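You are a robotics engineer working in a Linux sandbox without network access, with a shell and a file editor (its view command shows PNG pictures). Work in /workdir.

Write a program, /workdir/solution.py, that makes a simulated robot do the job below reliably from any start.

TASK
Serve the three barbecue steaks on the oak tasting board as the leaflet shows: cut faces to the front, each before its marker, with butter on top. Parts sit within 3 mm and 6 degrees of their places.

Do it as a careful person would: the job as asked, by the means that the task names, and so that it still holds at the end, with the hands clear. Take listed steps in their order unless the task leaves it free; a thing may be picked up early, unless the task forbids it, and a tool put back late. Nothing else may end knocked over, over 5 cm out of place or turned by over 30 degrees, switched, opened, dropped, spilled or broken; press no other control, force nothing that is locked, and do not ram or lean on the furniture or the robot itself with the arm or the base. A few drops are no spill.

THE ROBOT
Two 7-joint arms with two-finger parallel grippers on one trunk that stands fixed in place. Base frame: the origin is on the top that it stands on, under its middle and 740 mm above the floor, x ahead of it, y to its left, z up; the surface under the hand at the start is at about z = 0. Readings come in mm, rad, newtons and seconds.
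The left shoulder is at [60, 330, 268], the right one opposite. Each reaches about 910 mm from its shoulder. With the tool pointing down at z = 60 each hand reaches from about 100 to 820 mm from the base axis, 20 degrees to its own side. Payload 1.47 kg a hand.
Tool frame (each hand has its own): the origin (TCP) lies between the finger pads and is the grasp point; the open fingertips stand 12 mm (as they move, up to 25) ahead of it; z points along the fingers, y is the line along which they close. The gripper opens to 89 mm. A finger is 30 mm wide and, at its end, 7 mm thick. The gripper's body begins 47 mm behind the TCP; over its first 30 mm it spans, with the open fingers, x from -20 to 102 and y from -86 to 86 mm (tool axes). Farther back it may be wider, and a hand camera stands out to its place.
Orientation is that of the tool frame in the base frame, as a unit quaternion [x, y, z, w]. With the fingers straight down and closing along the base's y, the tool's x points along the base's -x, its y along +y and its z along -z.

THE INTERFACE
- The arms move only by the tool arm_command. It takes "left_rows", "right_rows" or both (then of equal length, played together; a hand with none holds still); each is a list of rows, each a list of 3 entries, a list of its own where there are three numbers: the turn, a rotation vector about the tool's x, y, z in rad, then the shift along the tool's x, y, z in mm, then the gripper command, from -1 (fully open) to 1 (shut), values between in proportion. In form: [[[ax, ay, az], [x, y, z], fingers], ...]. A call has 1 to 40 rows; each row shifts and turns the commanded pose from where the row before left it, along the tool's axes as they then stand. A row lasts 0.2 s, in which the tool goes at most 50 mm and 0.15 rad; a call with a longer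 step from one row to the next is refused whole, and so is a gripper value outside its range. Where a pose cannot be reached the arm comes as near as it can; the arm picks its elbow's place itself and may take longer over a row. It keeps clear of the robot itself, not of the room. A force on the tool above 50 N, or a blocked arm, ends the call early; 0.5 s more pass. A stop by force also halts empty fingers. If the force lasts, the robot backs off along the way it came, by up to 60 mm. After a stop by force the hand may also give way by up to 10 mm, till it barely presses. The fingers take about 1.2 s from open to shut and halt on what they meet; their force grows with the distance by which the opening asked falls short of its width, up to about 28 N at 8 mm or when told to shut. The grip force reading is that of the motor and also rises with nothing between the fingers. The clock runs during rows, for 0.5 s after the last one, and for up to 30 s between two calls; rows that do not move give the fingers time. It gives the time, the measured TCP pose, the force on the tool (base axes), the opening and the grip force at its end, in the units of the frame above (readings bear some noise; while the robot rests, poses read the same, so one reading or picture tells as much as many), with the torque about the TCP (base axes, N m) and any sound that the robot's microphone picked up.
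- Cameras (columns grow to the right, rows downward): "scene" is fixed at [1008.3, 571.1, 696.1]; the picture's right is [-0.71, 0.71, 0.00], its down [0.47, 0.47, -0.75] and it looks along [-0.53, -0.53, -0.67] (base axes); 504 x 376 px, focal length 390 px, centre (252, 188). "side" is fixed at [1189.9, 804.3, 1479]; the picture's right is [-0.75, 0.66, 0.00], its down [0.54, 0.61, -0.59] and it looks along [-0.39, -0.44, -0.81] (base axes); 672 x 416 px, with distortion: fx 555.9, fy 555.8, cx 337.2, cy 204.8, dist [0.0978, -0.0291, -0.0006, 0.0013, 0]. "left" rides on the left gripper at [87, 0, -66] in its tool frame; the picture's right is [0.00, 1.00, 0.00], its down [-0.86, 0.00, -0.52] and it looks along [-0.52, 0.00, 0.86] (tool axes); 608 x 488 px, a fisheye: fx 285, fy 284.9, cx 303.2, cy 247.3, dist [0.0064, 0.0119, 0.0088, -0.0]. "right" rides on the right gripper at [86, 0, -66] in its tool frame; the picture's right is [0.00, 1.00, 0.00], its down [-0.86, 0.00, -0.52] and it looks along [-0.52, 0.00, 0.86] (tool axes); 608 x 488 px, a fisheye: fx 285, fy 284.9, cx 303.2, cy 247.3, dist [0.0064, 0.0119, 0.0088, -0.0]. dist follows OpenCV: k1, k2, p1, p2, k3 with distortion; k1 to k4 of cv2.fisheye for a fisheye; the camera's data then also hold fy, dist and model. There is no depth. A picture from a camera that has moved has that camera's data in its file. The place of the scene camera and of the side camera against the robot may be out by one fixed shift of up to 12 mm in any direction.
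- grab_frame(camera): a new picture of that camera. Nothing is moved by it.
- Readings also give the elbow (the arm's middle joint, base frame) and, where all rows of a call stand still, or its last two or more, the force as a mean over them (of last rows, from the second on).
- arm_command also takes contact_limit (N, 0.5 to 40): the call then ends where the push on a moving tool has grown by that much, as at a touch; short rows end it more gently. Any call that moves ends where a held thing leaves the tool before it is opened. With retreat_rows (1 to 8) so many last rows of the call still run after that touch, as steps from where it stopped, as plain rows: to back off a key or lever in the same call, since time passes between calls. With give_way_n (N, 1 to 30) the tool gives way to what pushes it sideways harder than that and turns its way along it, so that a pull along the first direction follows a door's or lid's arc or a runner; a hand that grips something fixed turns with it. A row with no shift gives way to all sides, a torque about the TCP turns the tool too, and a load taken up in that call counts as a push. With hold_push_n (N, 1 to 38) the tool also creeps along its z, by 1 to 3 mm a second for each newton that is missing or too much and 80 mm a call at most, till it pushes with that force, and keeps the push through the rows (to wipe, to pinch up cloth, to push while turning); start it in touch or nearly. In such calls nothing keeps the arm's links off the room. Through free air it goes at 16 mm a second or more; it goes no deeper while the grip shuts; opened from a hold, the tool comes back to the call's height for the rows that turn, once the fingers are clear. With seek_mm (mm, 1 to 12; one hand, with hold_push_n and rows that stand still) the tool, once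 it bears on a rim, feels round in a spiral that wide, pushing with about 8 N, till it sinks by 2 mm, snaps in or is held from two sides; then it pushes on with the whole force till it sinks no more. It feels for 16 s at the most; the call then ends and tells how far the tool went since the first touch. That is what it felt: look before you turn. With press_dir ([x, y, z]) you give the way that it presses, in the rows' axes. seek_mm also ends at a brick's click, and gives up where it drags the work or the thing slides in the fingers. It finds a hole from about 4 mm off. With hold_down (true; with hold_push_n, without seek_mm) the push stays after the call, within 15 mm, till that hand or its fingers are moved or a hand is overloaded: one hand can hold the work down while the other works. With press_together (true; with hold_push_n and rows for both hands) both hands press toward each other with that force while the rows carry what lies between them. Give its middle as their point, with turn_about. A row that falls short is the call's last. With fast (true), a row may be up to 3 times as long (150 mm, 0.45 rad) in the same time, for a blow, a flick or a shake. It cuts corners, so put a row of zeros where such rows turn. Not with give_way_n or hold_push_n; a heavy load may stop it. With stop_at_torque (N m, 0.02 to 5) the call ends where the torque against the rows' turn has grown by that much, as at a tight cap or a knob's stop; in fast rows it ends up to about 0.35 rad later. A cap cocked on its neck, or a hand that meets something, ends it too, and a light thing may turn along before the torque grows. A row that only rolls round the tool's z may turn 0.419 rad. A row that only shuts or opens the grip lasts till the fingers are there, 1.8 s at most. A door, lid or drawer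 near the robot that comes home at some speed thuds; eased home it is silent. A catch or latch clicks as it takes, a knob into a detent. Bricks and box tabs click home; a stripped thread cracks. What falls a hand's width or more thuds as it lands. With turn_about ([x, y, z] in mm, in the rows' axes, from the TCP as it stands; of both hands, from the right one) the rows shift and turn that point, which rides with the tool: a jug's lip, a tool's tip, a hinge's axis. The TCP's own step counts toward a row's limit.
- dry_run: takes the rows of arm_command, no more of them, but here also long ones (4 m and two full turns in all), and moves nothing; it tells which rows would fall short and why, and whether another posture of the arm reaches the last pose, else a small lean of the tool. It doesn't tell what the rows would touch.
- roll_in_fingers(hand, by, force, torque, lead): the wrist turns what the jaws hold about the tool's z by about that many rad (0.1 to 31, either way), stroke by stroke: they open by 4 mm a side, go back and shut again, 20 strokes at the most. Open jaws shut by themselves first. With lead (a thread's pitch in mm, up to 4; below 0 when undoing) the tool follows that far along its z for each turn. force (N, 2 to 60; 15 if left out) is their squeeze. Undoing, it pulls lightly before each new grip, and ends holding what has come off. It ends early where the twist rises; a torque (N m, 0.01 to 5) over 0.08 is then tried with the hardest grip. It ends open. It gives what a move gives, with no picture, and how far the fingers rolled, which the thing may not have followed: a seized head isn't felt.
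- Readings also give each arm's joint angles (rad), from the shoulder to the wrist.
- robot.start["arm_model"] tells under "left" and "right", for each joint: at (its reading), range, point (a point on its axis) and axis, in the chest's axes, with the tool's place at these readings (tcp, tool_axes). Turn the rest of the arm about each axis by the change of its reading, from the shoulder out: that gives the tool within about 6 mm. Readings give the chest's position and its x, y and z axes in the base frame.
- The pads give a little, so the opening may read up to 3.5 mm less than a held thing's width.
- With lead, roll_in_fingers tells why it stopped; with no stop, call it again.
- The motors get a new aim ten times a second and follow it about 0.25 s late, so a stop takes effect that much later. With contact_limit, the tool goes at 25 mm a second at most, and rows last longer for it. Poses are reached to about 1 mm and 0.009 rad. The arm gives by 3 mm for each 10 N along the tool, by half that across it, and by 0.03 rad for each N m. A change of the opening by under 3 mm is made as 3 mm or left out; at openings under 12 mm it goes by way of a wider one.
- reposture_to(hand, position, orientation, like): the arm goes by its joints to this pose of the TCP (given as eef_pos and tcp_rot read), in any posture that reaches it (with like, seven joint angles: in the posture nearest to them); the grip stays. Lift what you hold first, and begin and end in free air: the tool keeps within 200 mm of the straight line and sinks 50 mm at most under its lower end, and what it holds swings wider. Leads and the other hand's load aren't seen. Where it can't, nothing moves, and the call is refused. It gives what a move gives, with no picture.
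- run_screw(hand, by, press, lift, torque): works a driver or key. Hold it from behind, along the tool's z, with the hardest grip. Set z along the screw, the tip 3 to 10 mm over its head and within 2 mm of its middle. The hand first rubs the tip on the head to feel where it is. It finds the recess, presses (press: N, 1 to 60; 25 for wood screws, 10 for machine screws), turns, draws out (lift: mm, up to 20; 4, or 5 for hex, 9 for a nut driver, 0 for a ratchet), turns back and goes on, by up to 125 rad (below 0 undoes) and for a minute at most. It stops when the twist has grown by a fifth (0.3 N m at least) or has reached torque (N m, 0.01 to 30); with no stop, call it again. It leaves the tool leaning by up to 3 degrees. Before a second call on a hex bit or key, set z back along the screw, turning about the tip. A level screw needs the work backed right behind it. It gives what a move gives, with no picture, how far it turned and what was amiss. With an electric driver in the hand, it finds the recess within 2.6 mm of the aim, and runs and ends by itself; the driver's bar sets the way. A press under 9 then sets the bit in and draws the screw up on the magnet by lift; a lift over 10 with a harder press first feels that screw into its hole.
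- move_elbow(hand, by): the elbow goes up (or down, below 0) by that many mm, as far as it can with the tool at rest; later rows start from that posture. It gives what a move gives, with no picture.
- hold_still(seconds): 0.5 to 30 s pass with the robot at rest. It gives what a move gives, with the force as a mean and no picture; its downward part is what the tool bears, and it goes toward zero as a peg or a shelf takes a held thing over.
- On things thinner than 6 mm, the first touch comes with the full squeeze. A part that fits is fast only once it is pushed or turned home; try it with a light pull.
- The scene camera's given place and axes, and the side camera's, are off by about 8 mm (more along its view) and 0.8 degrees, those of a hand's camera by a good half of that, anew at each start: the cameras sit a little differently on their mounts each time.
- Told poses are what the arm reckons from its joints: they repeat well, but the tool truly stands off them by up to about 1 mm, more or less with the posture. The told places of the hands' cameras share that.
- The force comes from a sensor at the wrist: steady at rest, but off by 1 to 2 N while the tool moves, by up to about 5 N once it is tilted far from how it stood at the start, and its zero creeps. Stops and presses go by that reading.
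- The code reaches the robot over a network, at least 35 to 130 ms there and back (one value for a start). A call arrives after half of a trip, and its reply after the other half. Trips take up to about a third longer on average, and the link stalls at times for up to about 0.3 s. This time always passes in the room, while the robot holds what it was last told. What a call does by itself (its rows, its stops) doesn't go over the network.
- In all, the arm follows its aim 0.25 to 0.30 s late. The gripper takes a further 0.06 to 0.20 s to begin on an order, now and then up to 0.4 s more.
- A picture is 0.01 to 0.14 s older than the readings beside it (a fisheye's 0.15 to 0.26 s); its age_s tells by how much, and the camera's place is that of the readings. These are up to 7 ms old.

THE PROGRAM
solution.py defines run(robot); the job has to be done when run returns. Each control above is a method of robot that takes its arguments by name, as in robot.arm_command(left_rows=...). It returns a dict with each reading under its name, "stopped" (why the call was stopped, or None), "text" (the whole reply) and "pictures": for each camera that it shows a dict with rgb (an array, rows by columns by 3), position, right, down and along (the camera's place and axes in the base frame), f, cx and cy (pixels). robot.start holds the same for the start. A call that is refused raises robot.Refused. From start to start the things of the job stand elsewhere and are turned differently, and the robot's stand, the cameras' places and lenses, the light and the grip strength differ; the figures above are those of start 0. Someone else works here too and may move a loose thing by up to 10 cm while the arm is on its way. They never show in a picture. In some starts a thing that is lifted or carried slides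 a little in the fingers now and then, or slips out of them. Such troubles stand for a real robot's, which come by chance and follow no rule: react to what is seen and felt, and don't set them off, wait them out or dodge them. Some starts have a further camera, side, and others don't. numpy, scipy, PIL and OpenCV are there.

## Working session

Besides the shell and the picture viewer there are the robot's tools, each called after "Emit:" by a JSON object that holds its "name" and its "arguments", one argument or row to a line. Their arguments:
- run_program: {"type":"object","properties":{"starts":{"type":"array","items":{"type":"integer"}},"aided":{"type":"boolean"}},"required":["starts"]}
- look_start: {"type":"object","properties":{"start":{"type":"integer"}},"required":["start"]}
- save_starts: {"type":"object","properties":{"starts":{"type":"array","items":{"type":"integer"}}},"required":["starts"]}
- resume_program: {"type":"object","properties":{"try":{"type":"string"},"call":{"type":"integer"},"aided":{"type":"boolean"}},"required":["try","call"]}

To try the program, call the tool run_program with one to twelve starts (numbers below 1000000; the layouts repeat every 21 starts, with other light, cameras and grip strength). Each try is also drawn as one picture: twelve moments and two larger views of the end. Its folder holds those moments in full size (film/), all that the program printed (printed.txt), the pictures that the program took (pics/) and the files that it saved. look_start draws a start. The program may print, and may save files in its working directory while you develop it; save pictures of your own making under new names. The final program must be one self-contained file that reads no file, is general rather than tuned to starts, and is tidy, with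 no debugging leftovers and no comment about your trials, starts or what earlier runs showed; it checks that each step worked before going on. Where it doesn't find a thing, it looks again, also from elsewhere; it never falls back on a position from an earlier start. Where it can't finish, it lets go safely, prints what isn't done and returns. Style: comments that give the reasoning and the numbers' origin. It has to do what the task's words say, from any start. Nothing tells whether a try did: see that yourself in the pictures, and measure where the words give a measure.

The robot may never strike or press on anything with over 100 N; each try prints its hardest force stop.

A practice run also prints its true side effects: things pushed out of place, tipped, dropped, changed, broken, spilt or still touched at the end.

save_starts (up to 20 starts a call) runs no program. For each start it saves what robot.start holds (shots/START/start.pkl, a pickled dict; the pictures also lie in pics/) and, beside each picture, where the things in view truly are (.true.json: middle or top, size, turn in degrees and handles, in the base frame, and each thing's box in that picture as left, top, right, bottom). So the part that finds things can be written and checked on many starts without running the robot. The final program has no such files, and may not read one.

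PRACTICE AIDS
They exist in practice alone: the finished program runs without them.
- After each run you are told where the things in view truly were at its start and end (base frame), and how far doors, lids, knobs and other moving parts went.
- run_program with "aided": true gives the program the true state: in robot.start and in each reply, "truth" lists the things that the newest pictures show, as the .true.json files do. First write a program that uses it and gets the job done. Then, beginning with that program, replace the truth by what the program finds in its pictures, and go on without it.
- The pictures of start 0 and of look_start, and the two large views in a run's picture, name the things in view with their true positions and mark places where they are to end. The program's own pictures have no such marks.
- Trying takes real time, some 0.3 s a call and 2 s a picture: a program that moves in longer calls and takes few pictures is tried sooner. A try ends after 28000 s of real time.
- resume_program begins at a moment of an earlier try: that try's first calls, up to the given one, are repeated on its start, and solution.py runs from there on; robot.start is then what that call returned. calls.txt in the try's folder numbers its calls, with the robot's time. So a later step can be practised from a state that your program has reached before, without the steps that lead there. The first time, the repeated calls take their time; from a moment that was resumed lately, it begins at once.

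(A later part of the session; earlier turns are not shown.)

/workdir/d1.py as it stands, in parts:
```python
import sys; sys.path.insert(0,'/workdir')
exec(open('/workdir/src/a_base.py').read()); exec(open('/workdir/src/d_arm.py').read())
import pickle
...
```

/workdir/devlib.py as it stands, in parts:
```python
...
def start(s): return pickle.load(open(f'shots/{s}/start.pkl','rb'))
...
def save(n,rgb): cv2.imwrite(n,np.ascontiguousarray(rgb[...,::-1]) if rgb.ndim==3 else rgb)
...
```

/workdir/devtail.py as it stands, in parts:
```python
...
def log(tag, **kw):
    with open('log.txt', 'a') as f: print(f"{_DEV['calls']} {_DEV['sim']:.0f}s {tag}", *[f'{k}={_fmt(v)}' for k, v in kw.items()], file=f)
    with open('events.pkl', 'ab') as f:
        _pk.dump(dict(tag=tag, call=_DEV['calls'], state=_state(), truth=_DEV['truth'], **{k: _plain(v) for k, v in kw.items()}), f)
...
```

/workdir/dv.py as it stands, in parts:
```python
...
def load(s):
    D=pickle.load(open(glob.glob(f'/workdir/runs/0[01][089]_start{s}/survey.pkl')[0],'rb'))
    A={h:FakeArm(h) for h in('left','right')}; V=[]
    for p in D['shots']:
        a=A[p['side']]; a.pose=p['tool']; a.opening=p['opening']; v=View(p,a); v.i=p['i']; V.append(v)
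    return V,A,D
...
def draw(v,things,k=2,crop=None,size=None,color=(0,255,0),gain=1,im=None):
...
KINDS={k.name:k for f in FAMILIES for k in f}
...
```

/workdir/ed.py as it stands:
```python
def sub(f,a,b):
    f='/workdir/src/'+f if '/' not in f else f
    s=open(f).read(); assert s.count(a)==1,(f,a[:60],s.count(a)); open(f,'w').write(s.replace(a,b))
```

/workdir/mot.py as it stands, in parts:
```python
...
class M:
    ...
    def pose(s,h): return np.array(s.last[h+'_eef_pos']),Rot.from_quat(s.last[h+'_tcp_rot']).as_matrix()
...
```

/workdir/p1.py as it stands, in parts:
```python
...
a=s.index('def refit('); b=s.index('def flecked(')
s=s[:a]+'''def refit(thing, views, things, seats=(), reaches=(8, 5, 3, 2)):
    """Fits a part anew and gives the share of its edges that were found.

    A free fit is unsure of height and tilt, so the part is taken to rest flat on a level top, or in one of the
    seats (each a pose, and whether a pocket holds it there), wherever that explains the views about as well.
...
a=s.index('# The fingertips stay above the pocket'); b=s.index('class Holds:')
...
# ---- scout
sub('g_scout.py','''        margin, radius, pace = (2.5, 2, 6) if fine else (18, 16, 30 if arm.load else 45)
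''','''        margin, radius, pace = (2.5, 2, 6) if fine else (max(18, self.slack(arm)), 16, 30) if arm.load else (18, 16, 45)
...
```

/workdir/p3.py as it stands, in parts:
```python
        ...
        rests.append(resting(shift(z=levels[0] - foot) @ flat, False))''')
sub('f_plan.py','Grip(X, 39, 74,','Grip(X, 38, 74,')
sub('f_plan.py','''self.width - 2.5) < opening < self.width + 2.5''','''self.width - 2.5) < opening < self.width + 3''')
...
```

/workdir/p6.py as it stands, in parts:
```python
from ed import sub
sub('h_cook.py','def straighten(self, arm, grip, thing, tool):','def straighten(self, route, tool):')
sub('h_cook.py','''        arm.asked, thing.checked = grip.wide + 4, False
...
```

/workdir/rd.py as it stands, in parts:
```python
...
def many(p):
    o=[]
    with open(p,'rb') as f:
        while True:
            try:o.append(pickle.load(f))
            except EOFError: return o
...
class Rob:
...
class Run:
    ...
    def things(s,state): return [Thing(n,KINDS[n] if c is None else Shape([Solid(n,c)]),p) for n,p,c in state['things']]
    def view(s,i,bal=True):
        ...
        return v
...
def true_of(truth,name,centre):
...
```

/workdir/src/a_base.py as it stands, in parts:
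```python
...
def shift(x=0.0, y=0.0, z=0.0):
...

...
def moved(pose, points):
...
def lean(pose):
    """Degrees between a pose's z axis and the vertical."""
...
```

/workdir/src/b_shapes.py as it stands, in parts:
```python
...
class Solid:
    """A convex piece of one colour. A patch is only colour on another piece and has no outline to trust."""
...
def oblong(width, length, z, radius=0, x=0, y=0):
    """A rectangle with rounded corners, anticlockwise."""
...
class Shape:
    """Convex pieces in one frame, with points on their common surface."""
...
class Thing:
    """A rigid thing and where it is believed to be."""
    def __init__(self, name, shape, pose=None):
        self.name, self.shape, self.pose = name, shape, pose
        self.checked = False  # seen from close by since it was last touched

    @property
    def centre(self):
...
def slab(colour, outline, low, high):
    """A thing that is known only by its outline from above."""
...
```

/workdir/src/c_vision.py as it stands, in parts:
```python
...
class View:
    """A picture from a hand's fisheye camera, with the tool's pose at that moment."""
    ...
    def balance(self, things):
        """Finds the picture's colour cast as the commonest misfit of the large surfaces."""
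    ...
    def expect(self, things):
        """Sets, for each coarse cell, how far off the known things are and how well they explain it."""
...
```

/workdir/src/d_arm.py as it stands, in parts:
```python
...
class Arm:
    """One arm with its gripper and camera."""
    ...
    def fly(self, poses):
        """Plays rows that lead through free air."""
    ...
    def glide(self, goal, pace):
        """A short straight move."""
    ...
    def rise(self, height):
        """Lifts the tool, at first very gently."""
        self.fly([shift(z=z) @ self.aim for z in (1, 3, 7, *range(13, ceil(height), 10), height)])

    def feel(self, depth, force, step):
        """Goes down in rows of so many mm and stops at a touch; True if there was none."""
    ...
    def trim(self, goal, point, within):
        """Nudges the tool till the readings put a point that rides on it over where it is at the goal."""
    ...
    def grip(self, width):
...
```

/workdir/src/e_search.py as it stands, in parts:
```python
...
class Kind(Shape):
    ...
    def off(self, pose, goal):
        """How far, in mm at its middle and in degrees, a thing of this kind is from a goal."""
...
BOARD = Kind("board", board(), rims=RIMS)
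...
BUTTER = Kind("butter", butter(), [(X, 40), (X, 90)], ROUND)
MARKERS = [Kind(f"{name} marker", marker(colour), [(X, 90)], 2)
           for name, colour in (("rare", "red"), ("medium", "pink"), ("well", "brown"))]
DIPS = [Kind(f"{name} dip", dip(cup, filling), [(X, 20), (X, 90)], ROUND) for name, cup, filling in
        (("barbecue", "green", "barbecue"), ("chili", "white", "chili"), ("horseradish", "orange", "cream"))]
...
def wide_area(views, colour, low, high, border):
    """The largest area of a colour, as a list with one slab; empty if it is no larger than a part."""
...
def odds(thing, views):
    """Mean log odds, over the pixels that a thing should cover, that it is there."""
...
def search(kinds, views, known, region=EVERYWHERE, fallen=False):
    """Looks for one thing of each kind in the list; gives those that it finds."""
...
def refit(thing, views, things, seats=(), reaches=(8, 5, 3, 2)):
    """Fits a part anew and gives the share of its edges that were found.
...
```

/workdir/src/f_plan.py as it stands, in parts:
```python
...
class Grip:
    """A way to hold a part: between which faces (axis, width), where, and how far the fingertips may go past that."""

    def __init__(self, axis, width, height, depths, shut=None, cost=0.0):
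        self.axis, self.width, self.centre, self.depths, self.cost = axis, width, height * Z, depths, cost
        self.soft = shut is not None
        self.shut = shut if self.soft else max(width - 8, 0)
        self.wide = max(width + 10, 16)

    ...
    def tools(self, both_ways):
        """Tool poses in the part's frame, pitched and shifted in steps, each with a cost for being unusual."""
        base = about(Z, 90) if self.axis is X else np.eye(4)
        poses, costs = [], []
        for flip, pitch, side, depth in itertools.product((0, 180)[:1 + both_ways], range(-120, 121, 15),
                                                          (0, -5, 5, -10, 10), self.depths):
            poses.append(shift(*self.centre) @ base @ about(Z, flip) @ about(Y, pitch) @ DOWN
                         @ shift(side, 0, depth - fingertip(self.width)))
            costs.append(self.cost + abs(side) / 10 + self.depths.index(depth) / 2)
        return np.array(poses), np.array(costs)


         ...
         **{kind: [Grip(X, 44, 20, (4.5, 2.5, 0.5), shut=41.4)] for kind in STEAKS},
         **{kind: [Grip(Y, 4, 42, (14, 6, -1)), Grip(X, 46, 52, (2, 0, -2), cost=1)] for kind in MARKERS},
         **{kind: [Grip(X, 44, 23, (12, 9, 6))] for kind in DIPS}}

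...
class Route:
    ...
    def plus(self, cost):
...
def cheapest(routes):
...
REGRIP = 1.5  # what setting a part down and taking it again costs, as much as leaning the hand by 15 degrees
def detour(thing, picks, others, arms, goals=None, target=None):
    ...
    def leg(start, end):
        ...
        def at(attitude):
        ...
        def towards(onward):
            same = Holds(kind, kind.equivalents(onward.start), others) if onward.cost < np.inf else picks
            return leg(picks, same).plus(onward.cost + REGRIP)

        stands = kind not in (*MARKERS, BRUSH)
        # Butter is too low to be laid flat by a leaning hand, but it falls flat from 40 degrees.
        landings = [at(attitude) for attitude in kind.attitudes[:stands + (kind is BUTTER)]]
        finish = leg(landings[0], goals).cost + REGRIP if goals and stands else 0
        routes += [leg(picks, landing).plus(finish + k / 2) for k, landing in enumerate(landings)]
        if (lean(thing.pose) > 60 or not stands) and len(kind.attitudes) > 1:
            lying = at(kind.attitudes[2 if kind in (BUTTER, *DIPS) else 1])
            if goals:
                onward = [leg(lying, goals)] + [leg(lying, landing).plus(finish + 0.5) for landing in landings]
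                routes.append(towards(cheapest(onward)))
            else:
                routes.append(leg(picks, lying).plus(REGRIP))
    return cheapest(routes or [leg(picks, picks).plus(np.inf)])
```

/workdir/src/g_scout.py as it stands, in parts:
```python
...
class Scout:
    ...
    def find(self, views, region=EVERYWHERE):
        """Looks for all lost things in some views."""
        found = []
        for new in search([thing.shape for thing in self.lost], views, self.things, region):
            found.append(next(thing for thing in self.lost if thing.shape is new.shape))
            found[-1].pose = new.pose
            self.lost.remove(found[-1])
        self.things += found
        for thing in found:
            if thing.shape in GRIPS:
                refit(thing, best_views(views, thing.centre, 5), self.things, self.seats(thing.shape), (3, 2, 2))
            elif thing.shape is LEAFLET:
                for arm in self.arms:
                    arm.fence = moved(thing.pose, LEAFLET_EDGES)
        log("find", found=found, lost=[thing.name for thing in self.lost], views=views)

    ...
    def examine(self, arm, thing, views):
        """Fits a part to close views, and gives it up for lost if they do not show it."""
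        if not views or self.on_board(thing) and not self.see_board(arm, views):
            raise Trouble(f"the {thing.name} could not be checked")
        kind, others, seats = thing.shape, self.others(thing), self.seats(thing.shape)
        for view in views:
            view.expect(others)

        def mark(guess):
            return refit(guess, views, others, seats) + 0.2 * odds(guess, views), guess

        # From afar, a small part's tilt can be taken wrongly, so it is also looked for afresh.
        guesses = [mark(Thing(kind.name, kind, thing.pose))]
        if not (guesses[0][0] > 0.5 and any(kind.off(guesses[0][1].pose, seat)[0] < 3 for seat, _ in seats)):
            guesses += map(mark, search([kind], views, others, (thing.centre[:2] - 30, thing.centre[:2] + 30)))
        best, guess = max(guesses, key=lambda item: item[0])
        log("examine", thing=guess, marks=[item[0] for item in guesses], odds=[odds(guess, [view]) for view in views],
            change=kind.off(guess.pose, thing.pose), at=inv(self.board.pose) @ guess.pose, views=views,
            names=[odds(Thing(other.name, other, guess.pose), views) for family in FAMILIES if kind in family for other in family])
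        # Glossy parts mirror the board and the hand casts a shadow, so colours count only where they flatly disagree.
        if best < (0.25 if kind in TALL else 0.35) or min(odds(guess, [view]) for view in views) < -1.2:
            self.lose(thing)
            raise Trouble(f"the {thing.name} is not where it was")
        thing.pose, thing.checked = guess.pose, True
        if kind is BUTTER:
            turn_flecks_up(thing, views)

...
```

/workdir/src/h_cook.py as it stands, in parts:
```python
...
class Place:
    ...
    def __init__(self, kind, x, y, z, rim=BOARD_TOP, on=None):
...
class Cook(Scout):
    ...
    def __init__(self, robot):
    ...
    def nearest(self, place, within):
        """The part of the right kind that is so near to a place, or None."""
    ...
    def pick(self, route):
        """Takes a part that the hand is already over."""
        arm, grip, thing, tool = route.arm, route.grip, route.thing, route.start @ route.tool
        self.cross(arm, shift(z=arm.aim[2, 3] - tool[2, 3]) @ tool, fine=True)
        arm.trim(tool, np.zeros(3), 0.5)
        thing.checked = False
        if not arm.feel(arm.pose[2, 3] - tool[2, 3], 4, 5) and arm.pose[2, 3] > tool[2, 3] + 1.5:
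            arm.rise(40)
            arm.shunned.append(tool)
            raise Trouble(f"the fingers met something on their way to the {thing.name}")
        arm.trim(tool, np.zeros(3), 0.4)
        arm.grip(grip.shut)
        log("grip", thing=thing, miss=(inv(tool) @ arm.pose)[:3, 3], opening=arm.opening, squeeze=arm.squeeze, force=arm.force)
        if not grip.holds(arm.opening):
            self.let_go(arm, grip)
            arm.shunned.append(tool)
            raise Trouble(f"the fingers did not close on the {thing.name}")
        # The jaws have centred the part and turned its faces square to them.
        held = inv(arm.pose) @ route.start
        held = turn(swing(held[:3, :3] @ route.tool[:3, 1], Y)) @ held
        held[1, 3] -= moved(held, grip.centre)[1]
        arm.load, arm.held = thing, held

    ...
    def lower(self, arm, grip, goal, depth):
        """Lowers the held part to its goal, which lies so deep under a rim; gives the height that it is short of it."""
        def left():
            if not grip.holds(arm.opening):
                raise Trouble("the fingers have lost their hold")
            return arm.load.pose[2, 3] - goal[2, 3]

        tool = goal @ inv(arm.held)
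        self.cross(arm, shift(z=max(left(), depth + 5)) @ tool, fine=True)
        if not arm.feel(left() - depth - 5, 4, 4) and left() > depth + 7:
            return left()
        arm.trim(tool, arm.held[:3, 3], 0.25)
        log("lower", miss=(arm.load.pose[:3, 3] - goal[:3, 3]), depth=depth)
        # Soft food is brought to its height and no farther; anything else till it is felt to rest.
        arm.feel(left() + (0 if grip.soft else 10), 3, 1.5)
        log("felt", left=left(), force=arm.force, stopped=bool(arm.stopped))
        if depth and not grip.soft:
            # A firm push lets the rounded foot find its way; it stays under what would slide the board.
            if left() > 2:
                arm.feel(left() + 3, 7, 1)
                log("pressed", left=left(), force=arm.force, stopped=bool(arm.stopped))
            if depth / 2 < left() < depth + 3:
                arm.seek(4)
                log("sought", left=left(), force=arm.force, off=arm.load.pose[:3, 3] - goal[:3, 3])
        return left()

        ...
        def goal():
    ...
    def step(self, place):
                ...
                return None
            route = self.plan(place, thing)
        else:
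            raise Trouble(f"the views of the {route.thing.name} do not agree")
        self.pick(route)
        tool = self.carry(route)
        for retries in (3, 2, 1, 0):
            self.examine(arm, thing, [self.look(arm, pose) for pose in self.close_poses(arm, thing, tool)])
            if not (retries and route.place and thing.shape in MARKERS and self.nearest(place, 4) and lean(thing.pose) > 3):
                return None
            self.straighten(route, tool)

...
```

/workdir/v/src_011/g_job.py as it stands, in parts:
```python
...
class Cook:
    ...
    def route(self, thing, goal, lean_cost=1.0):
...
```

```bash
cd /workdir && cp -r src src_019 && cat > p8.py <<'EOF'
from ed import sub
sub('f_plan.py','''    def __init__(self, axis, width, height, depths, shut=None, cost=0.0):
        self.axis, self.width, self.centre, self.depths, self.cost = axis, width, height * Z, depths, cost
''','''    def __init__(self, axis, width, height, depths, shut=None, cost=0.0, thin=False):
        self.axis, self.width, self.centre, self.depths, self.cost = axis, width, height * Z, depths, cost
        self.thin = thin  # the pads only get at a narrow edge: with their tips, or with a corner if the hand leans
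''')
sub('f_plan.py','''        for flip, pitch, side, depth in itertools.product((0, 180)[:1 + both_ways], range(-120, 121, 15),
                                                          (0, -5, 5, -10, 10), self.depths):
''','''        sides = (0, -15, 15) if self.thin else (0, -5, 5, -10, 10)
        for flip, pitch, side, depth in itertools.product((0, 180)[:1 + both_ways], range(-180, 180, 15), sides, self.depths):
''')
sub('f_plan.py','''         **{kind: [Grip(Y, 4, 42, (14, 6, -1)), Grip(X, 46, 52, (2, 0, -2), cost=1)] for kind in MARKERS},
''','''         **{kind: [Grip(Y, 4, 42, (14, 6, -1)), Grip(Y, 4, 12, (4,), cost=2), Grip(X, 46, 52, (8, 0), cost=2, thin=True),
                   Grip(X, 24, 18, (0,), cost=3, thin=True)] for kind in MARKERS},
''')
sub('f_plan.py','''        if (lean(thing.pose) > 60 or not stands) and len(kind.attitudes) > 1:
            lying = at(kind.attitudes[2 if kind in (BUTTER, *DIPS) else 1])
            if goals:
                onward = [leg(lying, goals)] + [leg(lying, landing).plus(finish + 0.5) for landing in landings]
                routes.append(towards(cheapest(onward)))
            else:
                routes.append(leg(picks, lying).plus(REGRIP))
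''','''        for attitude in kind.attitudes if lean(thing.pose) > 60 or not stands else ():
            if lean(attitude) > 60 and goals:
                lying = at(attitude)
                onward = [leg(lying, goals)] + [leg(lying, landing).plus(finish + 0.5) for landing in landings]
                routes.append(towards(cheapest(onward)))
            elif lean(attitude) > 60:
                routes.append(leg(picks, at(attitude)).plus(REGRIP))
        if thing.fallen and cheapest(routes).cost == np.inf:
            # Set down just as it leans, it falls into one of its usual ways of lying, with room all round it.
            routes.append(leg(picks, at(shift(*-thing.pose[:3, 3]) @ thing.pose)).plus(20))
''')
sub('b_shapes.py','''        self.checked = False  # seen from close by since it was last touched
''','''        self.checked = False  # seen from close by since it was last touched
        self.fallen = False  # it was once missed, so it may lie in any way
''')
sub('g_scout.py','''        for new in search([thing.shape for thing in self.lost], views, self.things, region):
''','''        fallen = any(thing.fallen for thing in self.lost)
        for new in search([thing.shape for thing in self.lost], views, self.things, region, fallen):
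''')
sub('g_scout.py','''        thing.checked = False
        if thing in self.things:
''','''        thing.checked, thing.fallen = False, True
        if thing in self.things:
''')
sub('g_scout.py','''            guesses += map(mark, search([kind], views, others, (thing.centre[:2] - 30, thing.centre[:2] + 30)))
''','''            region = thing.centre[:2] - 30, thing.centre[:2] + 30
            guesses += map(mark, search([kind], views, others, region, thing.fallen or guesses[0][0] < 0.55))
''')
sub('h_cook.py','''        arm.trim(tool, np.zeros(3), 0.4)
        arm.grip(grip.shut)
''','''        arm.trim(tool, np.zeros(3), 0.4)
        # An edge of 4 mm leaves no room for errors in height, so the fingertips feel for what it lies on. They
        # reach a mm farther as they close.
        if grip.thin and not arm.feel(5, 2, 0.6):
            log("touched", z=arm.pose[2, 3] - tool[2, 3], force=arm.force)
            arm.glide(shift(z=1) @ arm.aim, 5)
        arm.grip(grip.shut)
''')
sub('h_cook.py','''        if depth and not grip.soft:
''','''        if depth and grip.thin:
            # A push would turn the part in so slight a grip; it is tapped down to either side of its slot instead.
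            for aside in (1.1, -1.1, 2.2, -2.2, 3.3, -3.3, 4.4, -4.4):
                if left() > depth / 2:
                    arm.rise(3)
                    there = shift(*aside * goal[:3, 1] + (arm.aim[2, 3] - tool[2, 3]) * Z) @ tool
                    arm.glide(there, 5)
                    arm.trim(there, arm.held[:3, 3], 0.25)
                    arm.feel(left() + 5, 2, 1)
                    log("tapped", aside=aside, left=left(), force=arm.force)
        elif depth and not grip.soft:
''')
sub('h_cook.py','''            if not (retries and route.place and thing.shape in MARKERS and self.nearest(place, 4) and lean(thing.pose) > 3):
                return None
''','''            slotted = thing.shape in MARKERS and self.nearest(place, 4) is thing and not route.grip.thin
            if not (retries and slotted and lean(thing.pose) > 3):
                return None
''')
sub('d_arm.py','''        self.fly([shift(z=z) @ self.aim for z in (1, 3, 7, *range(13, ceil(height), 10), height)])
''','''        self.fly([shift(z=z) @ self.aim for z in (1, 3, 7, *range(13, ceil(height), 10)) if z < height] + [shift(z=height) @ self.aim])
''')
EOF
python p8.py && python build.py dev && cat rd.py dv.py && cat t38.py | head -30
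```

```text
1989 lines
import pickle,numpy as np,glob
np.set_printoptions(precision=2,suppress=True,linewidth=220)
def many(p):
    o=[]
    with open(p,'rb') as f:
        while True:
            try:o.append(pickle.load(f))
            except EOFError: return o
exec(open('/workdir/dv.py').read())
class Rob:
    def __init__(s,start): s.start=start
class Run:
    def __init__(s,d):
        s.d=d=glob.glob(f'/workdir/runs/{d}*')[0]; s.start=pickle.load(open(d+'/start.pkl','rb')); s.C=many(d+'/calls.pkl'); s.P=many(d+'/views.pkl'); s.E=many(d+'/events.pkl')
        s.arms={h:Arm(Rob(s.start),h) for h in('left','right')}
        for h in s.arms: s.arms[h].mount=s.E[-1]['state']['mounts'][h]
    def things(s,state): return [Thing(n,KINDS[n] if c is None else Shape([Solid(n,c)]),p) for n,p,c in state['things']]
    def view(s,i,bal=True):
        p=dict(s.P[i]); p['rgb']=cv2.imdecode(p['png'],1); a=s.arms[p['side']]; a.pose=p['tool']; a.opening=p['opening']; v=View(p,a); v.T=s.things(p['state']); v.call=p['call']
        if bal: v.balance(v.T)
        return v
TN={'dish':'cast iron dish','well steak':'well done steak','butter':'herb butter round','well marker':'well done marker','barbecue dip':'barbecue sauce dip','chili dip':'chili flakes dip'}
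def true_of(truth,name,centre):
    c=[x for x in truth if x['name']==TN.get(name,name)]
    return min(c,key=lambda x:norm(centre-x['centre'])) if c else None
# dev loader: executes the source parts into this namespace
import os,glob,pickle,json,time,sys
for _f in sorted(glob.glob('/workdir/src/*.py')): exec(compile(open(_f).read(),_f,'exec'))
from devlib import save,grid,up,shots,cal0,tcp,ortho
np.set_printoptions(precision=2,suppress=True,linewidth=200)
class FakeArm:
    def __init__(s,side): s.side=side; s.mount=MOUNT; s.load=None
def load(s):
    D=pickle.load(open(glob.glob(f'/workdir/runs/0[01][089]_start{s}/survey.pkl')[0],'rb'))
    A={h:FakeArm(h) for h in('left','right')}; V=[]
    for p in D['shots']:
        a=A[p['side']]; a.pose=p['tool']; a.opening=p['opening']; v=View(p,a); v.i=p['i']; V.append(v)
    return V,A,D
def old(run):
    m=pickle.load(open('/workdir/v/mount0.pkl','rb')); A={h:FakeArm(h) for h in m}; V=[]
    for p in shots(run):
        h=p['cam']; a=A[h]; a.mount=m[h][1]; a.pose=m[h][0]@tcp(p); a.opening=p['state'][h+'_opening']; v=View(p,a); v.tag=p['tag']
        v.tools={k:m[k][0]@tcp(p,k) for k in m}; v.openings={k:p['state'][k+'_opening'] for k in m}; V.append(v)
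    return V
def draw(v,things,k=2,crop=None,size=None,color=(0,255,0),gain=1,im=None):
    if im is None: im=up(np.clip(255*(v.rgb/255.)**(1/gain),0,255).astype(np.uint8),k)
    for t in things:
        e=moved(inv(t.pose),v.eye[:3,3])
        E=[s.outline(e) for s in t.shape.solids]+[np.stack([r,np.roll(r,1,0)],1) for r in t.shape.rims]
        for a,b in np.vstack(E):
            n=int(norm(a-b)/6)+2; P=moved(t.pose,np.linspace(a,b,n))
            if (moved(inv(v.eye),P)[:,2]<0).any(): continue
            cv2.polylines(im,[np.int32((v.project(P)+.5)*k*8-4)],False,color,1,cv2.LINE_AA,3)
    if crop is not None:
        uv=v.project(moved(crop.pose,crop.shape.corners)); c=(uv.min(0)+uv.max(0))/2; r=(uv.max(0)-uv.min(0)).max()/2+12
        im=cv2.getRectSubPix(im,(int(2*r*k),int(2*r*k)),tuple((c+.5)*k))
        if size: im=cv2.resize(im,(size,size),interpolation=cv2.INTER_AREA if im.shape[0]>size else cv2.INTER_CUBIC)
    return im
def tpose(t,h):
    return shift(*t['centre'])@about(Z,t['yaw'])@shift(z=-h/2)
MK={'cast iron dish':(dish,18),'rare steak':(lambda:steak('rare'),29),'medium steak':(lambda:steak('medium'),29),'well done steak':(lambda:steak('well'),29),'herb butter round':(butter,13),
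'rare marker':(lambda:marker('red'),64),'medium marker':(lambda:marker('pink'),64),'well done marker':(lambda:marker('brown'),64),'barbecue sauce dip':(lambda:dip('green','barbecue'),32),'chili flakes dip':(lambda:dip('white','chili'),32),'horseradish dip':(lambda:dip('orange','cream'),32)}
def loadcal(s):
    V,A,D=load(s); m=pickle.load(open('/workdir/v/mounts.pkl','rb'))[s]
    for h in A: A[h].mount=m[h]
    return V,A,D,Thing('board',Shape(board(),RIMS),m['leftB'])
KINDS={k.name:k for f in FAMILIES for k in f}
def loadfound(s):
    V,A,D,B=loadcal(s); B.shape=BOARD; f=pickle.load(open(f'/workdir/v/found{s}.pkl','rb'))
    T=[Thing(n,Shape([Solid(n,c)]),np.eye(4)) for n,c in f['slabs']]+[B]+[Thing(n,KINDS[n],p) for n,p in f['things']]
    for v in V: v.balance(T)
    return V,A,D,T
"""insertions: true offset of the held part at 'lower' (board frame), felt values, final lean"""
from rd import *
for d in sorted(sum([glob.glob(f'runs/{a}*') for a in sys.argv[2:]],[])):
    E=many(d+'/events.pkl'); C=many(d+'/calls.pkl'); out=[]
    for i,e in enumerate(E):
        if e['tag']=='route': rt=e
        if e['tag']=='lower' and sys.argv[1] in rt['thing'][0] and rt['direct']:
            n=rt['thing'][0]; B=[p for m,p,c in e['state']['things'] if m=='board'][0]; h=rt['arm']; s=''; f0=np.array(C[e['call']-1][2][h+'_wrist_force'])
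            for x in E[i+1:i+7]:
                if x['tag'] in('felt','pressed','sought'): s+=f"{x['tag'][0]}{x['left']:.0f}"; f=(x['force']-f0)@B[:3,:3]
                if x['tag']=='sought': s+=f"{(x['off']@B[:3,:3])[:2].round(1)}"
                if x['tag']=='examine':
                    t=true_of(x['truth'],n,x['thing'][1][:3,3]); s+=f" F{f[0]:.1f},{f[1]:.1f} l{degrees(x['at'][1,2]):.0f}/{t['tilt'] if t else ''}"; break
            out.append(h[0]+' '+s)
    print(d[9:],' | '.join(out))
```

```bash
cd /workdir && cat > t43.py <<'EOF'
"""replays examines whose first mark was poor with the tumbled search"""
from rd import *
for r in sys.argv[1:]:
  for d in sorted(glob.glob(f'runs/{r}*')):
    R=Run(d[5:]); n=0
    for e in R.E:
        if e['tag']!='examine': continue
        n+=1
        if len(e['marks'])<2 or e['marks'][0]>=0.55: continue
        name,pose=e['thing']; kind=KINDS[name]; T=R.things(e['state']); c=moved(pose,kind.middle)
        me=min([t for t in T if t.name==name],key=lambda t:norm(t.centre-c)); O=[t for t in T if t is not me]; V=[R.view(i) for i in e['views']]
        t=true_of(e['truth'],name,c); F=search([kind],V,O,(me.centre[:2]-30,me.centre[:2]+30),True); s='none'
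        if F: f=F[0]; m=refit(f,V,O+F)+.2*odds(f,V); s=f"{m:.2f} off {np.array(kind.off(f.pose,pose)).round(1)}"
        print(d[5:],e['call'],name,np.round(e['marks'],2),'true off',t and round(norm(c-t['centre']),1),'| tumbled',s,flush=True)
EOF
timeout 550 python t43.py 016 017 2>&1 | tail -30; echo '{"only":["marker"],"drop":["rare marker","well marker","medium marker"],"at":[0.1,0.95]}' > drop.json
```

```text
016_start15 566 butter [-0.06  1.18] true off 1.9 | tumbled 1.20 off [  0.1 179.2]
016_start15 777 chili dip [0.42 0.85] true off 1.6 | tumbled 0.85 off [0.1 0.2]
016_start15 851 chili dip [0.52 1.04] true off 0.7 | tumbled 1.04 off [0.1 0.1]
016_start15 1013 mill [-0.37  0.97] true off None | tumbled 0.93 off [0.4 0.8]
016_start8 516 chili dip [0.41 0.93] true off 1.1 | tumbled 0.92 off [0.1 0.1]
017_start12 804 bottle [0.53 0.7 ] true off None | tumbled 0.69 off [0. 0.]
017_start20 469 barbecue dip [0.54 0.61] true off 0.6 | tumbled 0.59 off [0. 0.]
017_start6 252 rare steak [0.26 0.59] true off 0.9 | tumbled 0.59 off [0. 0.]
017_start6 515 butter [0.49 1.26] true off 1.8 | tumbled 1.26 off [  1.  179.1]
```

Emit:
{"name": "run_program", "arguments": {
  "starts": [9,10],
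  "aided": true
}}

```text
start 9: the program ran to its end; ended at 806 s after 502 calls; force stops 0; side effects: none; picture: runs/020_start9/film.png
truly, at the start (base frame, mm): oak tasting board middle [516.0, 1.0, 11.0], turned 87.0 degrees; cast iron dish middle [497.0, -479.0, 14.0], turned -156.0 degrees; rare steak middle [550.0, 320.0, 24.0], turned 90.0 degrees; herb butter round middle [671.0, 185.0, 7.0], turned -32.0 degrees; rare marker middle [415.0, -240.0, 43.0], turned 90.0 degrees; barbecue sauce dip middle [607.0, -339.0, 25.0], turned -98.0 degrees; cast iron dish middle [512.0, -320.0, 18.0], turned 90.0 degrees; medium steak middle [550.0, 400.0, 24.0], turned 90.0 degrees; herb butter round middle [436.0, 318.0, 16.0], turned 109.0 degrees; medium marker middle [415.0, -400.0, 43.0], turned 90.0 degrees; chili flakes dip middle [601.0, -246.0, 25.0], turned 111.0 degrees; cast iron dish middle [512.0, -240.0, 18.0], turned 90.0 degrees; well done steak middle [550.0, 240.0, 24.0], turned 90.0 degrees; herb butter round middle [468.0, 387.0, 16.0], turned -157.0 degrees; well done marker middle [415.0, -320.0, 43.0], turned 90.0 degrees; horseradish dip middle [693.0, -233.0, 21.0], turned 76.0 degrees
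truly, at the end (base frame, mm): oak tasting board middle [516.0, 2.0, 11.0], turned 87.0 degrees; cast iron dish middle [497.0, -479.0, 14.0], turned -156.0 degrees; rare steak middle [550.0, 320.0, 24.0], turned 90.0 degrees; herb butter round middle [671.0, 185.0, 7.0], turned -32.0 degrees; rare marker middle [423.0, -115.0, 38.0], turned 87.0 degrees; barbecue sauce dip middle [607.0, -339.0, 25.0], turned -98.0 degrees; cast iron dish middle [512.0, -320.0, 18.0], turned 90.0 degrees; medium steak middle [550.0, 400.0, 24.0], turned 90.0 degrees; herb butter round middle [436.0, 318.0, 16.0], turned 109.0 degrees; medium marker middle [426.0, -36.0, 38.0], turned 86.0 degrees; chili flakes dip middle [601.0, -246.0, 25.0], turned 111.0 degrees; cast iron dish middle [512.0, -240.0, 18.0], turned 90.0 degrees; well done steak middle [550.0, 240.0, 24.0], turned 90.0 degrees; herb butter round middle [468.0, 387.0, 16.0], turned -157.0 degrees; well done marker middle [433.0, 45.0, 38.0], turned -94.0 degrees; horseradish dip middle [693.0, -233.0, 21.0], turned 76.0 degrees
the rare marker slipped out of the fingers
the medium marker slipped out of the fingers
the medium marker did not go down to its place
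the well marker slipped out of the fingers
All parts are in their places.
real 419s cpu 79s sim 806s calls 502 pics 77

start 10: the program ran to its end; ended at 260 s after 167 calls; force stops 0; side effects: none; picture: runs/020_start10/film.png
truly, at the start (base frame, mm): oak tasting board middle [543.0, 14.0, 11.0], turned 91.0 degrees; cast iron dish middle [512.0, -400.0, 18.0], turned 90.0 degrees; rare steak middle [550.0, 320.0, 24.0], turned 90.0 degrees; herb butter round middle [471.0, 240.0, 16.0], turned 79.0 degrees; rare marker middle [415.0, -240.0, 43.0], turned 90.0 degrees; barbecue sauce dip middle [625.0, -320.0, 25.0], turned 90.0 degrees; cast iron dish middle [480.0, -325.0, 18.0], turned -84.0 degrees; medium steak middle [550.0, 400.0, 24.0], turned 90.0 degrees; herb butter round middle [452.0, 357.0, 16.0], turned -114.0 degrees; medium marker middle [415.0, -400.0, 43.0], turned 90.0 degrees; chili flakes dip middle [643.0, -386.0, 25.0], turned -88.0 degrees; cast iron dish middle [512.0, -240.0, 18.0], turned 90.0 degrees; well done steak middle [550.0, 240.0, 24.0], turned 90.0 degrees; herb butter round middle [621.0, 368.0, 16.0], turned 38.0 degrees; well done marker middle [415.0, -320.0, 43.0], turned 90.0 degrees; horseradish dip middle [637.0, -479.0, 16.0], turned -2.0 degrees
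truly, at the end (base frame, mm): oak tasting board middle [543.0, 14.0, 11.0], turned 91.0 degrees; cast iron dish middle [512.0, -400.0, 18.0], turned 90.0 degrees; rare steak middle [550.0, 320.0, 24.0], turned 90.0 degrees; herb butter round middle [471.0, 240.0, 16.0], turned 79.0 degrees; rare marker middle [415.0, -240.0, 43.0], turned 90.0 degrees; barbecue sauce dip middle [625.0, -320.0, 25.0], turned 90.0 degrees; cast iron dish middle [480.0, -325.0, 18.0], turned -84.0 degrees; medium steak middle [550.0, 400.0, 24.0], turned 90.0 degrees; herb butter round middle [452.0, 357.0, 16.0], turned -114.0 degrees; medium marker middle [415.0, -400.0, 43.0], turned 90.0 degrees; chili flakes dip middle [643.0, -386.0, 25.0], turned -88.0 degrees; cast iron dish middle [512.0, -240.0, 18.0], turned 90.0 degrees; well done steak middle [550.0, 240.0, 24.0], turned 90.0 degrees; herb butter round middle [621.0, 368.0, 16.0], turned 38.0 degrees; well done marker middle [415.0, -320.0, 43.0], turned 90.0 degrees; horseradish dip middle [637.0, -479.0, 16.0], turned -2.0 degrees
the board was not found
Not in place: rare marker, medium marker, well marker
real 128s cpu 14s sim 260s calls 167 pics 40
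```

```bash
cd /workdir && ls runs/020_start10; cat runs/020_start10/log.txt | head; cat sv.py; cut -c1-250 runs/020_start9/log.txt | grep -v "^[0-9]* [0-9]*s board" | sed -n 2,70p
```

```text
calls.pkl
calls.txt
film
film.png
pics
printed.txt
solution.py
start.pkl
views.pkl
"""sv.py OUT RUN:view[:name] ... : crops of logged views with the believed thing drawn"""
from rd import *
out=[]; RR={}
for a in sys.argv[2:]:
    rn,i,*nm=a.split(':'); R=RR.setdefault(rn,None) or Run(rn); RR[rn]=R; i=int(i); v=R.view(i,False)
    ev=[e for e in R.E if e['tag'] in('examine','sight') and i in e['views']]
    if nm and nm[0]=='full': im=cv2.resize(draw(v,[t for t in v.T if t.shape in GRIPS] if len(nm)>1 else [],1),(498,400),interpolation=cv2.INTER_AREA)
    else:
        t=Thing(ev[0]['thing'][0],KINDS[ev[0]['thing'][0]],ev[0]['thing'][1]) if not nm else min([t for t in v.T if t.name==nm[0]],key=lambda t:norm(t.centre-v.tool[:3,3]))
        a_,b_=draw(v,[],3,t,400,gain=1.3),draw(v,[t],3,t,400,gain=1.3); im=cv2.addWeighted(a_,.6,b_,.4,0)
    cv2.putText(im,f'{rn[-2:]}#{i}',(4,16),0,.5,(255,255,0),1); out.append(im)
rows=[]; cur=[]
for im in out:
    if sum(x.shape[1] for x in cur)+im.shape[1]>1600: rows.append(cur); cur=[]
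    cur.append(im)
rows.append(cur); W=max(sum(x.shape[1] for x in r) for r in rows)
save(f'v/{sys.argv[1]}.png',np.vstack([np.pad(np.hstack(r),((0,0),(0,W-sum(x.shape[1] for x in r)),(0,0))) for r in rows]))
62 103s route thing=rare marker@([414.4 -240.5 11.8][-0.9 0.8 -90.1]) cost=0.65 arm=right tool=([415.4 -240.4 64.4][-126.8 -126.6 1.3]) to=([422.2 -115.8 58.6][130.9 123.4 -0.1]) width=4 direct=True
74 150s examine thing=rare marker@([415.0 -240.5 11.4][-0.1 0.2 -90.2]) marks=[1.07, 1.09] odds=[1.42, 1.96] change=[0.43, 0.92] at=([-246.9 85.9 11.1][0.2 0.4 -176.9]) views=[#16, #17] names=[1.66, -1.02, -1.05]
74 150s route thing=rare marker@([415.0 -240.5 11.4][-0.1 0.2 -90.2]) cost=-0.88 arm=right tool=([415.2 -240.5 64.0][-127.4 -126.9 0.2]) to=([422.2 -115.8 58.6][130.9 123.4 -0.1]) width=4 direct=True
77 156s grip thing=rare marker@([415.0 -240.5 11.4][-0.1 0.2 -90.2]) miss=[-0.1 -0.0 0.3] opening=4.00 squeeze=26.30 force=[0.1 -0.2 -0.1]
81 163s inject thing=rare marker@([420.5 -158.3 56.0][0.1 0.0 -92.9])
81 163s trouble text=injected drop opening=0.00 thing=rare marker@([420.5 -158.3 56.0][0.1 0.0 -92.9])
84 168s trouble text=the rare marker slipped out of the fingers
99 189s find found=[rare marker@([420.7 -161.0 19.1][42.6 -43.8 78.7])] lost=[] views=[#18, #19, #20, #21]
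119 222s route thing=rare marker@([420.7 -161.0 19.1][42.6 -43.8 78.7]) cost=3.81 arm=right tool=([418.9 -200.4 52.1][-116.3 -109.3 -25.7]) to=([422.6 -110.6 57.2][113.8 107.3 -30.6]) width=4 direct=True
132 244s examine thing=rare marker@([420.4 -160.8 18.3][42.2 -43.8 79.1]) marks=[1.23, 1.23] odds=[1.73, 1.74] change=[0.73, 0.48] at=([-166.8 85.3 18.1][0.7 -55.7 -0.1]) views=[#26, #27] names=[1.80, -0.66, -1.02]
132 244s route thing=rare marker@([420.4 -160.8 18.3][42.2 -43.8 79.1]) cost=2.30 arm=right tool=([418.6 -199.9 51.6][-116.3 -109.9 -25.8]) to=([422.6 -110.6 57.2][113.8 107.3 -30.6]) width=4 direct=True
141 256s grip thing=rare marker@([420.4 -160.8 18.3][42.2 -43.8 79.1]) miss=[0.1 -0.6 -0.5] opening=4.00 squeeze=26.10 force=[-0.1 -0.4 0.1]
145 262s sight thing=rare marker@([421.5 -131.5 56.6][-0.2 -0.3 -93.3]) marks=[0.58, 0.58] slid=[-0.0 0.0 0.1] sideways=True held=([20.9 -0.0 47.4][-0.0 -150.0 -0.0]) views=[#28]
147 267s lower miss=[-0.0 0.2 20.1] depth=16.00
148 271s felt left=-0.77 force=[0.0 0.3 0.4] stopped=True
159 284s examine thing=rare marker@([423.9 -115.6 5.9][-4.2 -3.5 86.4]) marks=[1.05] odds=[1.45, 1.68] change=[2.09, 4.69] at=([-121.9 85.5 6.4][-4.7 0.1 -0.0]) views=[#29, #30] names=[1.62, -0.58, -0.95]
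171 304s examine thing=rare marker@([424.0 -115.6 6.0][-4.0 -3.4 86.3]) marks=[1.00] odds=[1.29, 1.35] change=[1.97, 4.50] at=([-121.9 85.4 6.6][-4.5 -0.0 -0.1]) views=[#31, #32] names=[1.36, -0.57, -0.93]
186 325s examine thing=rare marker@([423.9 -115.5 6.2][-3.8 -3.2 86.3]) marks=[1.04] odds=[1.44, 1.57] change=[2.04, 4.21] at=([-121.9 85.6 6.6][-4.2 0.0 -0.1]) views=[#33, #34] names=[1.56, -0.57, -0.94]
203 348s examine thing=rare marker@([423.6 -115.4 6.3][-0.0 0.2 86.3]) marks=[1.01] odds=[1.48, 0.94] change=[0.69, 0.37] at=([-121.8 85.8 6.6][0.4 -0.1 -0.1]) views=[#35, #36] names=[1.17, -0.86, -1.11]
203 348s route thing=medium marker@([415.3 -400.2 10.9][0.1 -0.4 89.7]) cost=0.63 arm=right tool=([415.1 -400.5 63.4][-126.6 127.4 0.1]) to=([428.3 -35.5 58.0][131.0 122.9 -0.0]) width=4 direct=True
209 359s examine thing=medium marker@([414.6 -401.1 12.1][-0.1 0.1 89.9]) marks=[1.15, 1.15] odds=[2.07, 2.02] change=[1.48, 0.60] at=([-407.6 76.7 11.1][0.2 -0.1 3.6]) views=[#37, #38] names=[0.59, 2.12, -1.21]
209 359s route thing=medium marker@([414.6 -401.1 12.1][-0.1 0.1 89.9]) cost=-0.88 arm=right tool=([414.6 -401.0 64.6][127.1 -127.3 0.2]) to=([428.3 -35.5 58.0][131.0 122.9 -0.0]) width=4 direct=True
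215 368s grip thing=medium marker@([414.6 -401.1 12.1][-0.1 0.1 89.9]) miss=[0.0 -0.3 -0.5] opening=4.00 squeeze=25.80 force=[-0.2 0.2 0.0]
219 379s inject thing=medium marker@([427.2 -80.5 104.2][0.4 -0.6 -109.0])
219 379s trouble text=injected drop opening=0.00 thing=medium marker@([427.2 -80.5 104.2][0.4 -0.6 -109.0])
222 383s trouble text=the medium marker slipped out of the fingers
234 402s find found=[medium marker@([473.6 -25.9 23.4][87.1 -22.6 -23.3])] lost=[] views=[#39, #40, #41, #42]
254 437s review thing=rare marker share=0.67 distance=0.07 angle=0.18 views=[#43, #44, #45, #46]
254 437s review thing=medium marker share=0.70 distance=0.26 angle=0.07 views=[#43, #44, #45, #46]
254 437s route thing=medium marker@([472.2 -26.2 23.6][87.2 -22.3 -23.2]) cost=13.92 arm=right tool=([447.3 -71.4 47.5][155.0 91.3 -1.4]) to=([450.0 -615.0 25.1][-0.0 -180.0 0.0]) width=46 direct=False
267 457s examine thing=medium marker@([473.4 -26.2 24.5][87.9 -22.9 -23.6]) marks=[0.86, 0.86] odds=[0.77, 1.07] change=[0.34, 0.80] at=([-29.2 41.5 24.4][55.5 -87.9 -88.4]) views=[#47, #48] names=[-0.85, 0.97, -1.45]
267 457s route thing=medium marker@([473.4 -26.2 24.5][87.9 -22.9 -23.6]) cost=13.91 arm=right tool=([447.8 -71.4 47.7][-155.3 -90.2 0.4]) to=([450.0 -615.0 25.1][-0.0 -180.0 0.0]) width=46 direct=False
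270 465s touched z=-3.64 force=[-0.3 0.2 0.3]
272 468s grip thing=medium marker@([473.4 -26.2 24.5][87.9 -22.9 -23.6]) miss=[0.3 -0.0 2.1] opening=46.00 squeeze=27.30 force=[-0.6 -0.7 2.5]
276 479s sight thing=medium marker@([412.7 -615.0 15.9][-69.4 69.3 -69.0]) marks=[0.62, 0.62] slid=[0.0 -0.0 0.1] sideways=False held=([51.7 0.0 21.0][69.3 -69.3 -69.3]) views=[#49]
282 486s lower miss=[-0.2 -0.0 4.8] depth=0
283 487s felt left=0.79 force=[-0.2 0.2 0.3] stopped=True
291 496s examine thing=medium marker@([397.5 -615.3 2.0][-69.0 69.7 -69.7]) marks=[0.98, 0.97] odds=[1.32, 1.86] change=[0.72, 0.53] at=([-621.9 80.0 0.7][-3.3 125.8 -125.5]) views=[#50, #51] names=[0.16, 1.53, -1.50]
291 496s route thing=medium marker@([397.5 -615.3 2.0][-69.0 69.7 -69.7]) cost=8.96 arm=right tool=([462.1 -615.8 26.6][-0.6 -120.0 -0.3]) to=([452.6 -37.5 70.6][-173.0 5.5 46.2]) width=46 direct=True
300 508s examine thing=medium marker@([397.9 -615.6 1.9][-69.3 69.3 -69.3]) marks=[0.88, 0.88] odds=[1.97, 0.68] change=[0.38, 0.50] at=([-622.2 79.6 0.7][-3.8 125.5 -125.3]) views=[#52, #53] names=[0.11, 1.26, -1.49]
300 508s route thing=medium marker@([397.9 -615.6 1.9][-69.3 69.3 -69.3]) cost=7.46 arm=right tool=([462.5 -615.6 26.5][-0.0 -120.0 -0.0]) to=([452.6 -37.5 70.6][-173.0 5.5 46.2]) width=46 direct=True
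303 516s touched z=-2.73 force=[0.5 0.5 1.4]
305 519s grip thing=medium marker@([397.9 -615.6 1.9][-69.3 69.3 -69.3]) miss=[-1.3 -0.5 1.0] opening=46.00 squeeze=27.60 force=[0.4 0.4 0.8]
309 528s sight thing=medium marker@([412.3 -34.4 36.7][-0.2 -0.1 86.2]) marks=[0.63, 0.63] slid=[-0.0 0.0 0.4] sideways=True held=([12.3 -0.0 67.3][110.4 -110.4 -29.6]) views=[#54]
315 535s lower miss=[0.5 0.6 21.2] depth=16.00
316 537s felt left=15.42 force=[-0.2 0.1 0.3] stopped=True
320 542s tapped aside=1.10 left=12.66 force=[0.1 0.0 0.3]
324 546s tapped aside=-1.10 left=15.62 force=[-0.1 -0.1 0.7]
331 553s tapped aside=2.20 left=15.77 force=[0.1 -0.1 0.5]
338 560s tapped aside=-2.20 left=15.91 force=[0.1 -0.1 0.8]
345 567s tapped aside=3.30 left=15.76 force=[0.3 0.1 1.0]
352 574s tapped aside=-3.30 left=15.86 force=[0.0 -0.1 1.2]
359 582s tapped aside=4.40 left=15.72 force=[0.0 -0.1 0.8]
366 589s tapped aside=-4.40 left=15.76 force=[0.2 -0.1 0.7]
366 589s trouble text=the medium marker did not go down to its place opening=46.00 thing=medium marker@([432.8 -37.1 21.9][-0.2 0.5 86.7])
371 595s sight thing=medium marker@([413.8 -35.3 49.7][0.1 0.3 86.3]) marks=[0.64, 0.64] slid=[-0.0 0.0 0.4] sideways=False held=([12.3 -0.0 67.3][110.4 -110.4 -29.6]) views=[#55]
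377 602s lower miss=[-0.3 -0.0 20.8] depth=16.00
378 606s felt left=-0.11 force=[0.2 -0.2 1.2] stopped=True
386 616s examine thing=medium marker@([428.4 -37.0 5.9][-2.6 -2.1 86.3]) marks=[1.07] odds=[2.28, 1.99] change=[1.38, 2.83] at=([-42.6 85.7 6.2][-2.8 0.0 -0.1]) views=[#56, #57] names=[1.46, 2.24, -1.62]
386 616s route thing=well marker@([415.6 -320.3 10.8][-0.1 -0.5 89.7]) cost=0.65 arm=right tool=([415.3 -320.5 63.3][127.6 126.9 0.7]) to=([432.9 43.7 58.0][131.0 123.0 0.1]) width=4 direct=True
392 625s examine thing=well marker@([414.9 -320.8 10.8][0.0 -0.0 89.7]) marks=[0.90] odds=[1.13, 1.10] change=[0.64, 0.44] at=([-326.8 81.4 10.2][0.2 -0.2 3.3]) views=[#58, #59] names=[-2.08, -2.03, 1.16]
392 625s route thing=well marker@([414.9 -320.8 10.8][0.0 -0.0 89.7]) cost=-0.86 arm=right tool=([414.9 -320.8 63.3][-127.6 -126.9 -0.1]) to=([432.9 43.7 58.0][131.0 123.0 0.1]) width=4 direct=True
403 638s grip thing=well marker@([414.9 -320.8 10.8][0.0 -0.0 89.7]) miss=[-0.3 0.3 0.0] opening=4.00 squeeze=26.00 force=[0.0 -0.1 -0.1]
407 646s inject thing=well marker@([423.0 -164.0 100.6][0.5 -0.2 -91.9])
407 646s trouble text=injected drop opening=0.00 thing=well marker@([423.0 -164.0 100.6][0.5 -0.2 -91.9])
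410 650s trouble text=the well marker slipped out of the fingers
422 669s find found=[well marker@([421.3 -175.4 4.7][26.8 -28.4 83.1])] lost=[] views=[#60, #61, #62, #63]
438 699s review thing=rare marker share=0.65 distance=0.28 angle=0.22 views=[#64, #65, #66, #67]
438 699s review thing=medium marker share=0.64 distance=0.22 angle=0.16 views=[#64, #65, #66, #67]cat: runs/020_start10/log.txt: No such file or directory
```

```bash
cd /workdir && cat > t44.py <<'EOF'
from rd import *
d=glob.glob(f'runs/{sys.argv[1]}*')[0]; start=pickle.load(open(d+'/start.pkl','rb')); P=many(d+'/views.pkl'); arms={h:Arm(Rob(start),h) for h in('left','right')}
V=[]; T=[slab("table", oblong(1400, 1400, 0), -30, 0)]
for p in P:
    p=dict(p); p['rgb']=cv2.imdecode(p['png'],1); a=arms[p['side']]; a.pose=p['tool']; a.opening=p['opening']; v=View(p,a); v.T=[Thing(n,KINDS[n] if c is None else Shape([Solid(n,c)]),q) for n,q,c in p['state']['things']]; v.balance(v.T); V.append(v)
print(len(V),[v.arm.side[0] for v in V]); print(np.array([v.cast for v in V[:16]]).T)
for v in V[:8]: v.expect([])
T=wide_area(V[:8],"table",-30,0,0) or T
B=search([BOARD],V[:8],T); print([ (b.centre,degrees(atan2(b.pose[1,0],b.pose[0,0]))) for b in B])
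ims=[cv2.resize(draw(v,B,1),(400,321),interpolation=cv2.INTER_AREA) for v in V[:16]]
save(f'v/{sys.argv[2]}.png',np.vstack([np.hstack(ims[i:i+4]) for i in range(0,16,4)]))
EOF
python t44.py 020_start10 b10a
```

```text
40 ['l', 'l', 'l', 'l', 'r', 'r', 'r', 'r', 'l', 'l', 'l', 'l', 'r', 'r', 'r', 'r', 'r', 'r', 'r', 'r', 'l', 'l', 'l', 'l', 'l', 'l', 'l', 'l', 'r', 'r', 'r', 'r', 'r', 'r', 'r', 'r', 'l', 'l', 'l', 'l']
[[ 0.19  0.1   0.11  0.13 -0.02  0.01 -0.04 -0.04  0.12  0.14  0.15  0.18  0.03  0.05  0.   -0.05]
 [ 0.01  0.01  0.01  0.02  0.07  0.07  0.07  0.07  0.01  0.01  0.01  0.02  0.07  0.07  0.07  0.08]
 [-0.03 -0.02 -0.02 -0.06 -0.05 -0.05 -0.05 -0.05 -0.02 -0.02 -0.02 -0.05 -0.04 -0.05 -0.05 -0.05]]
[]
```

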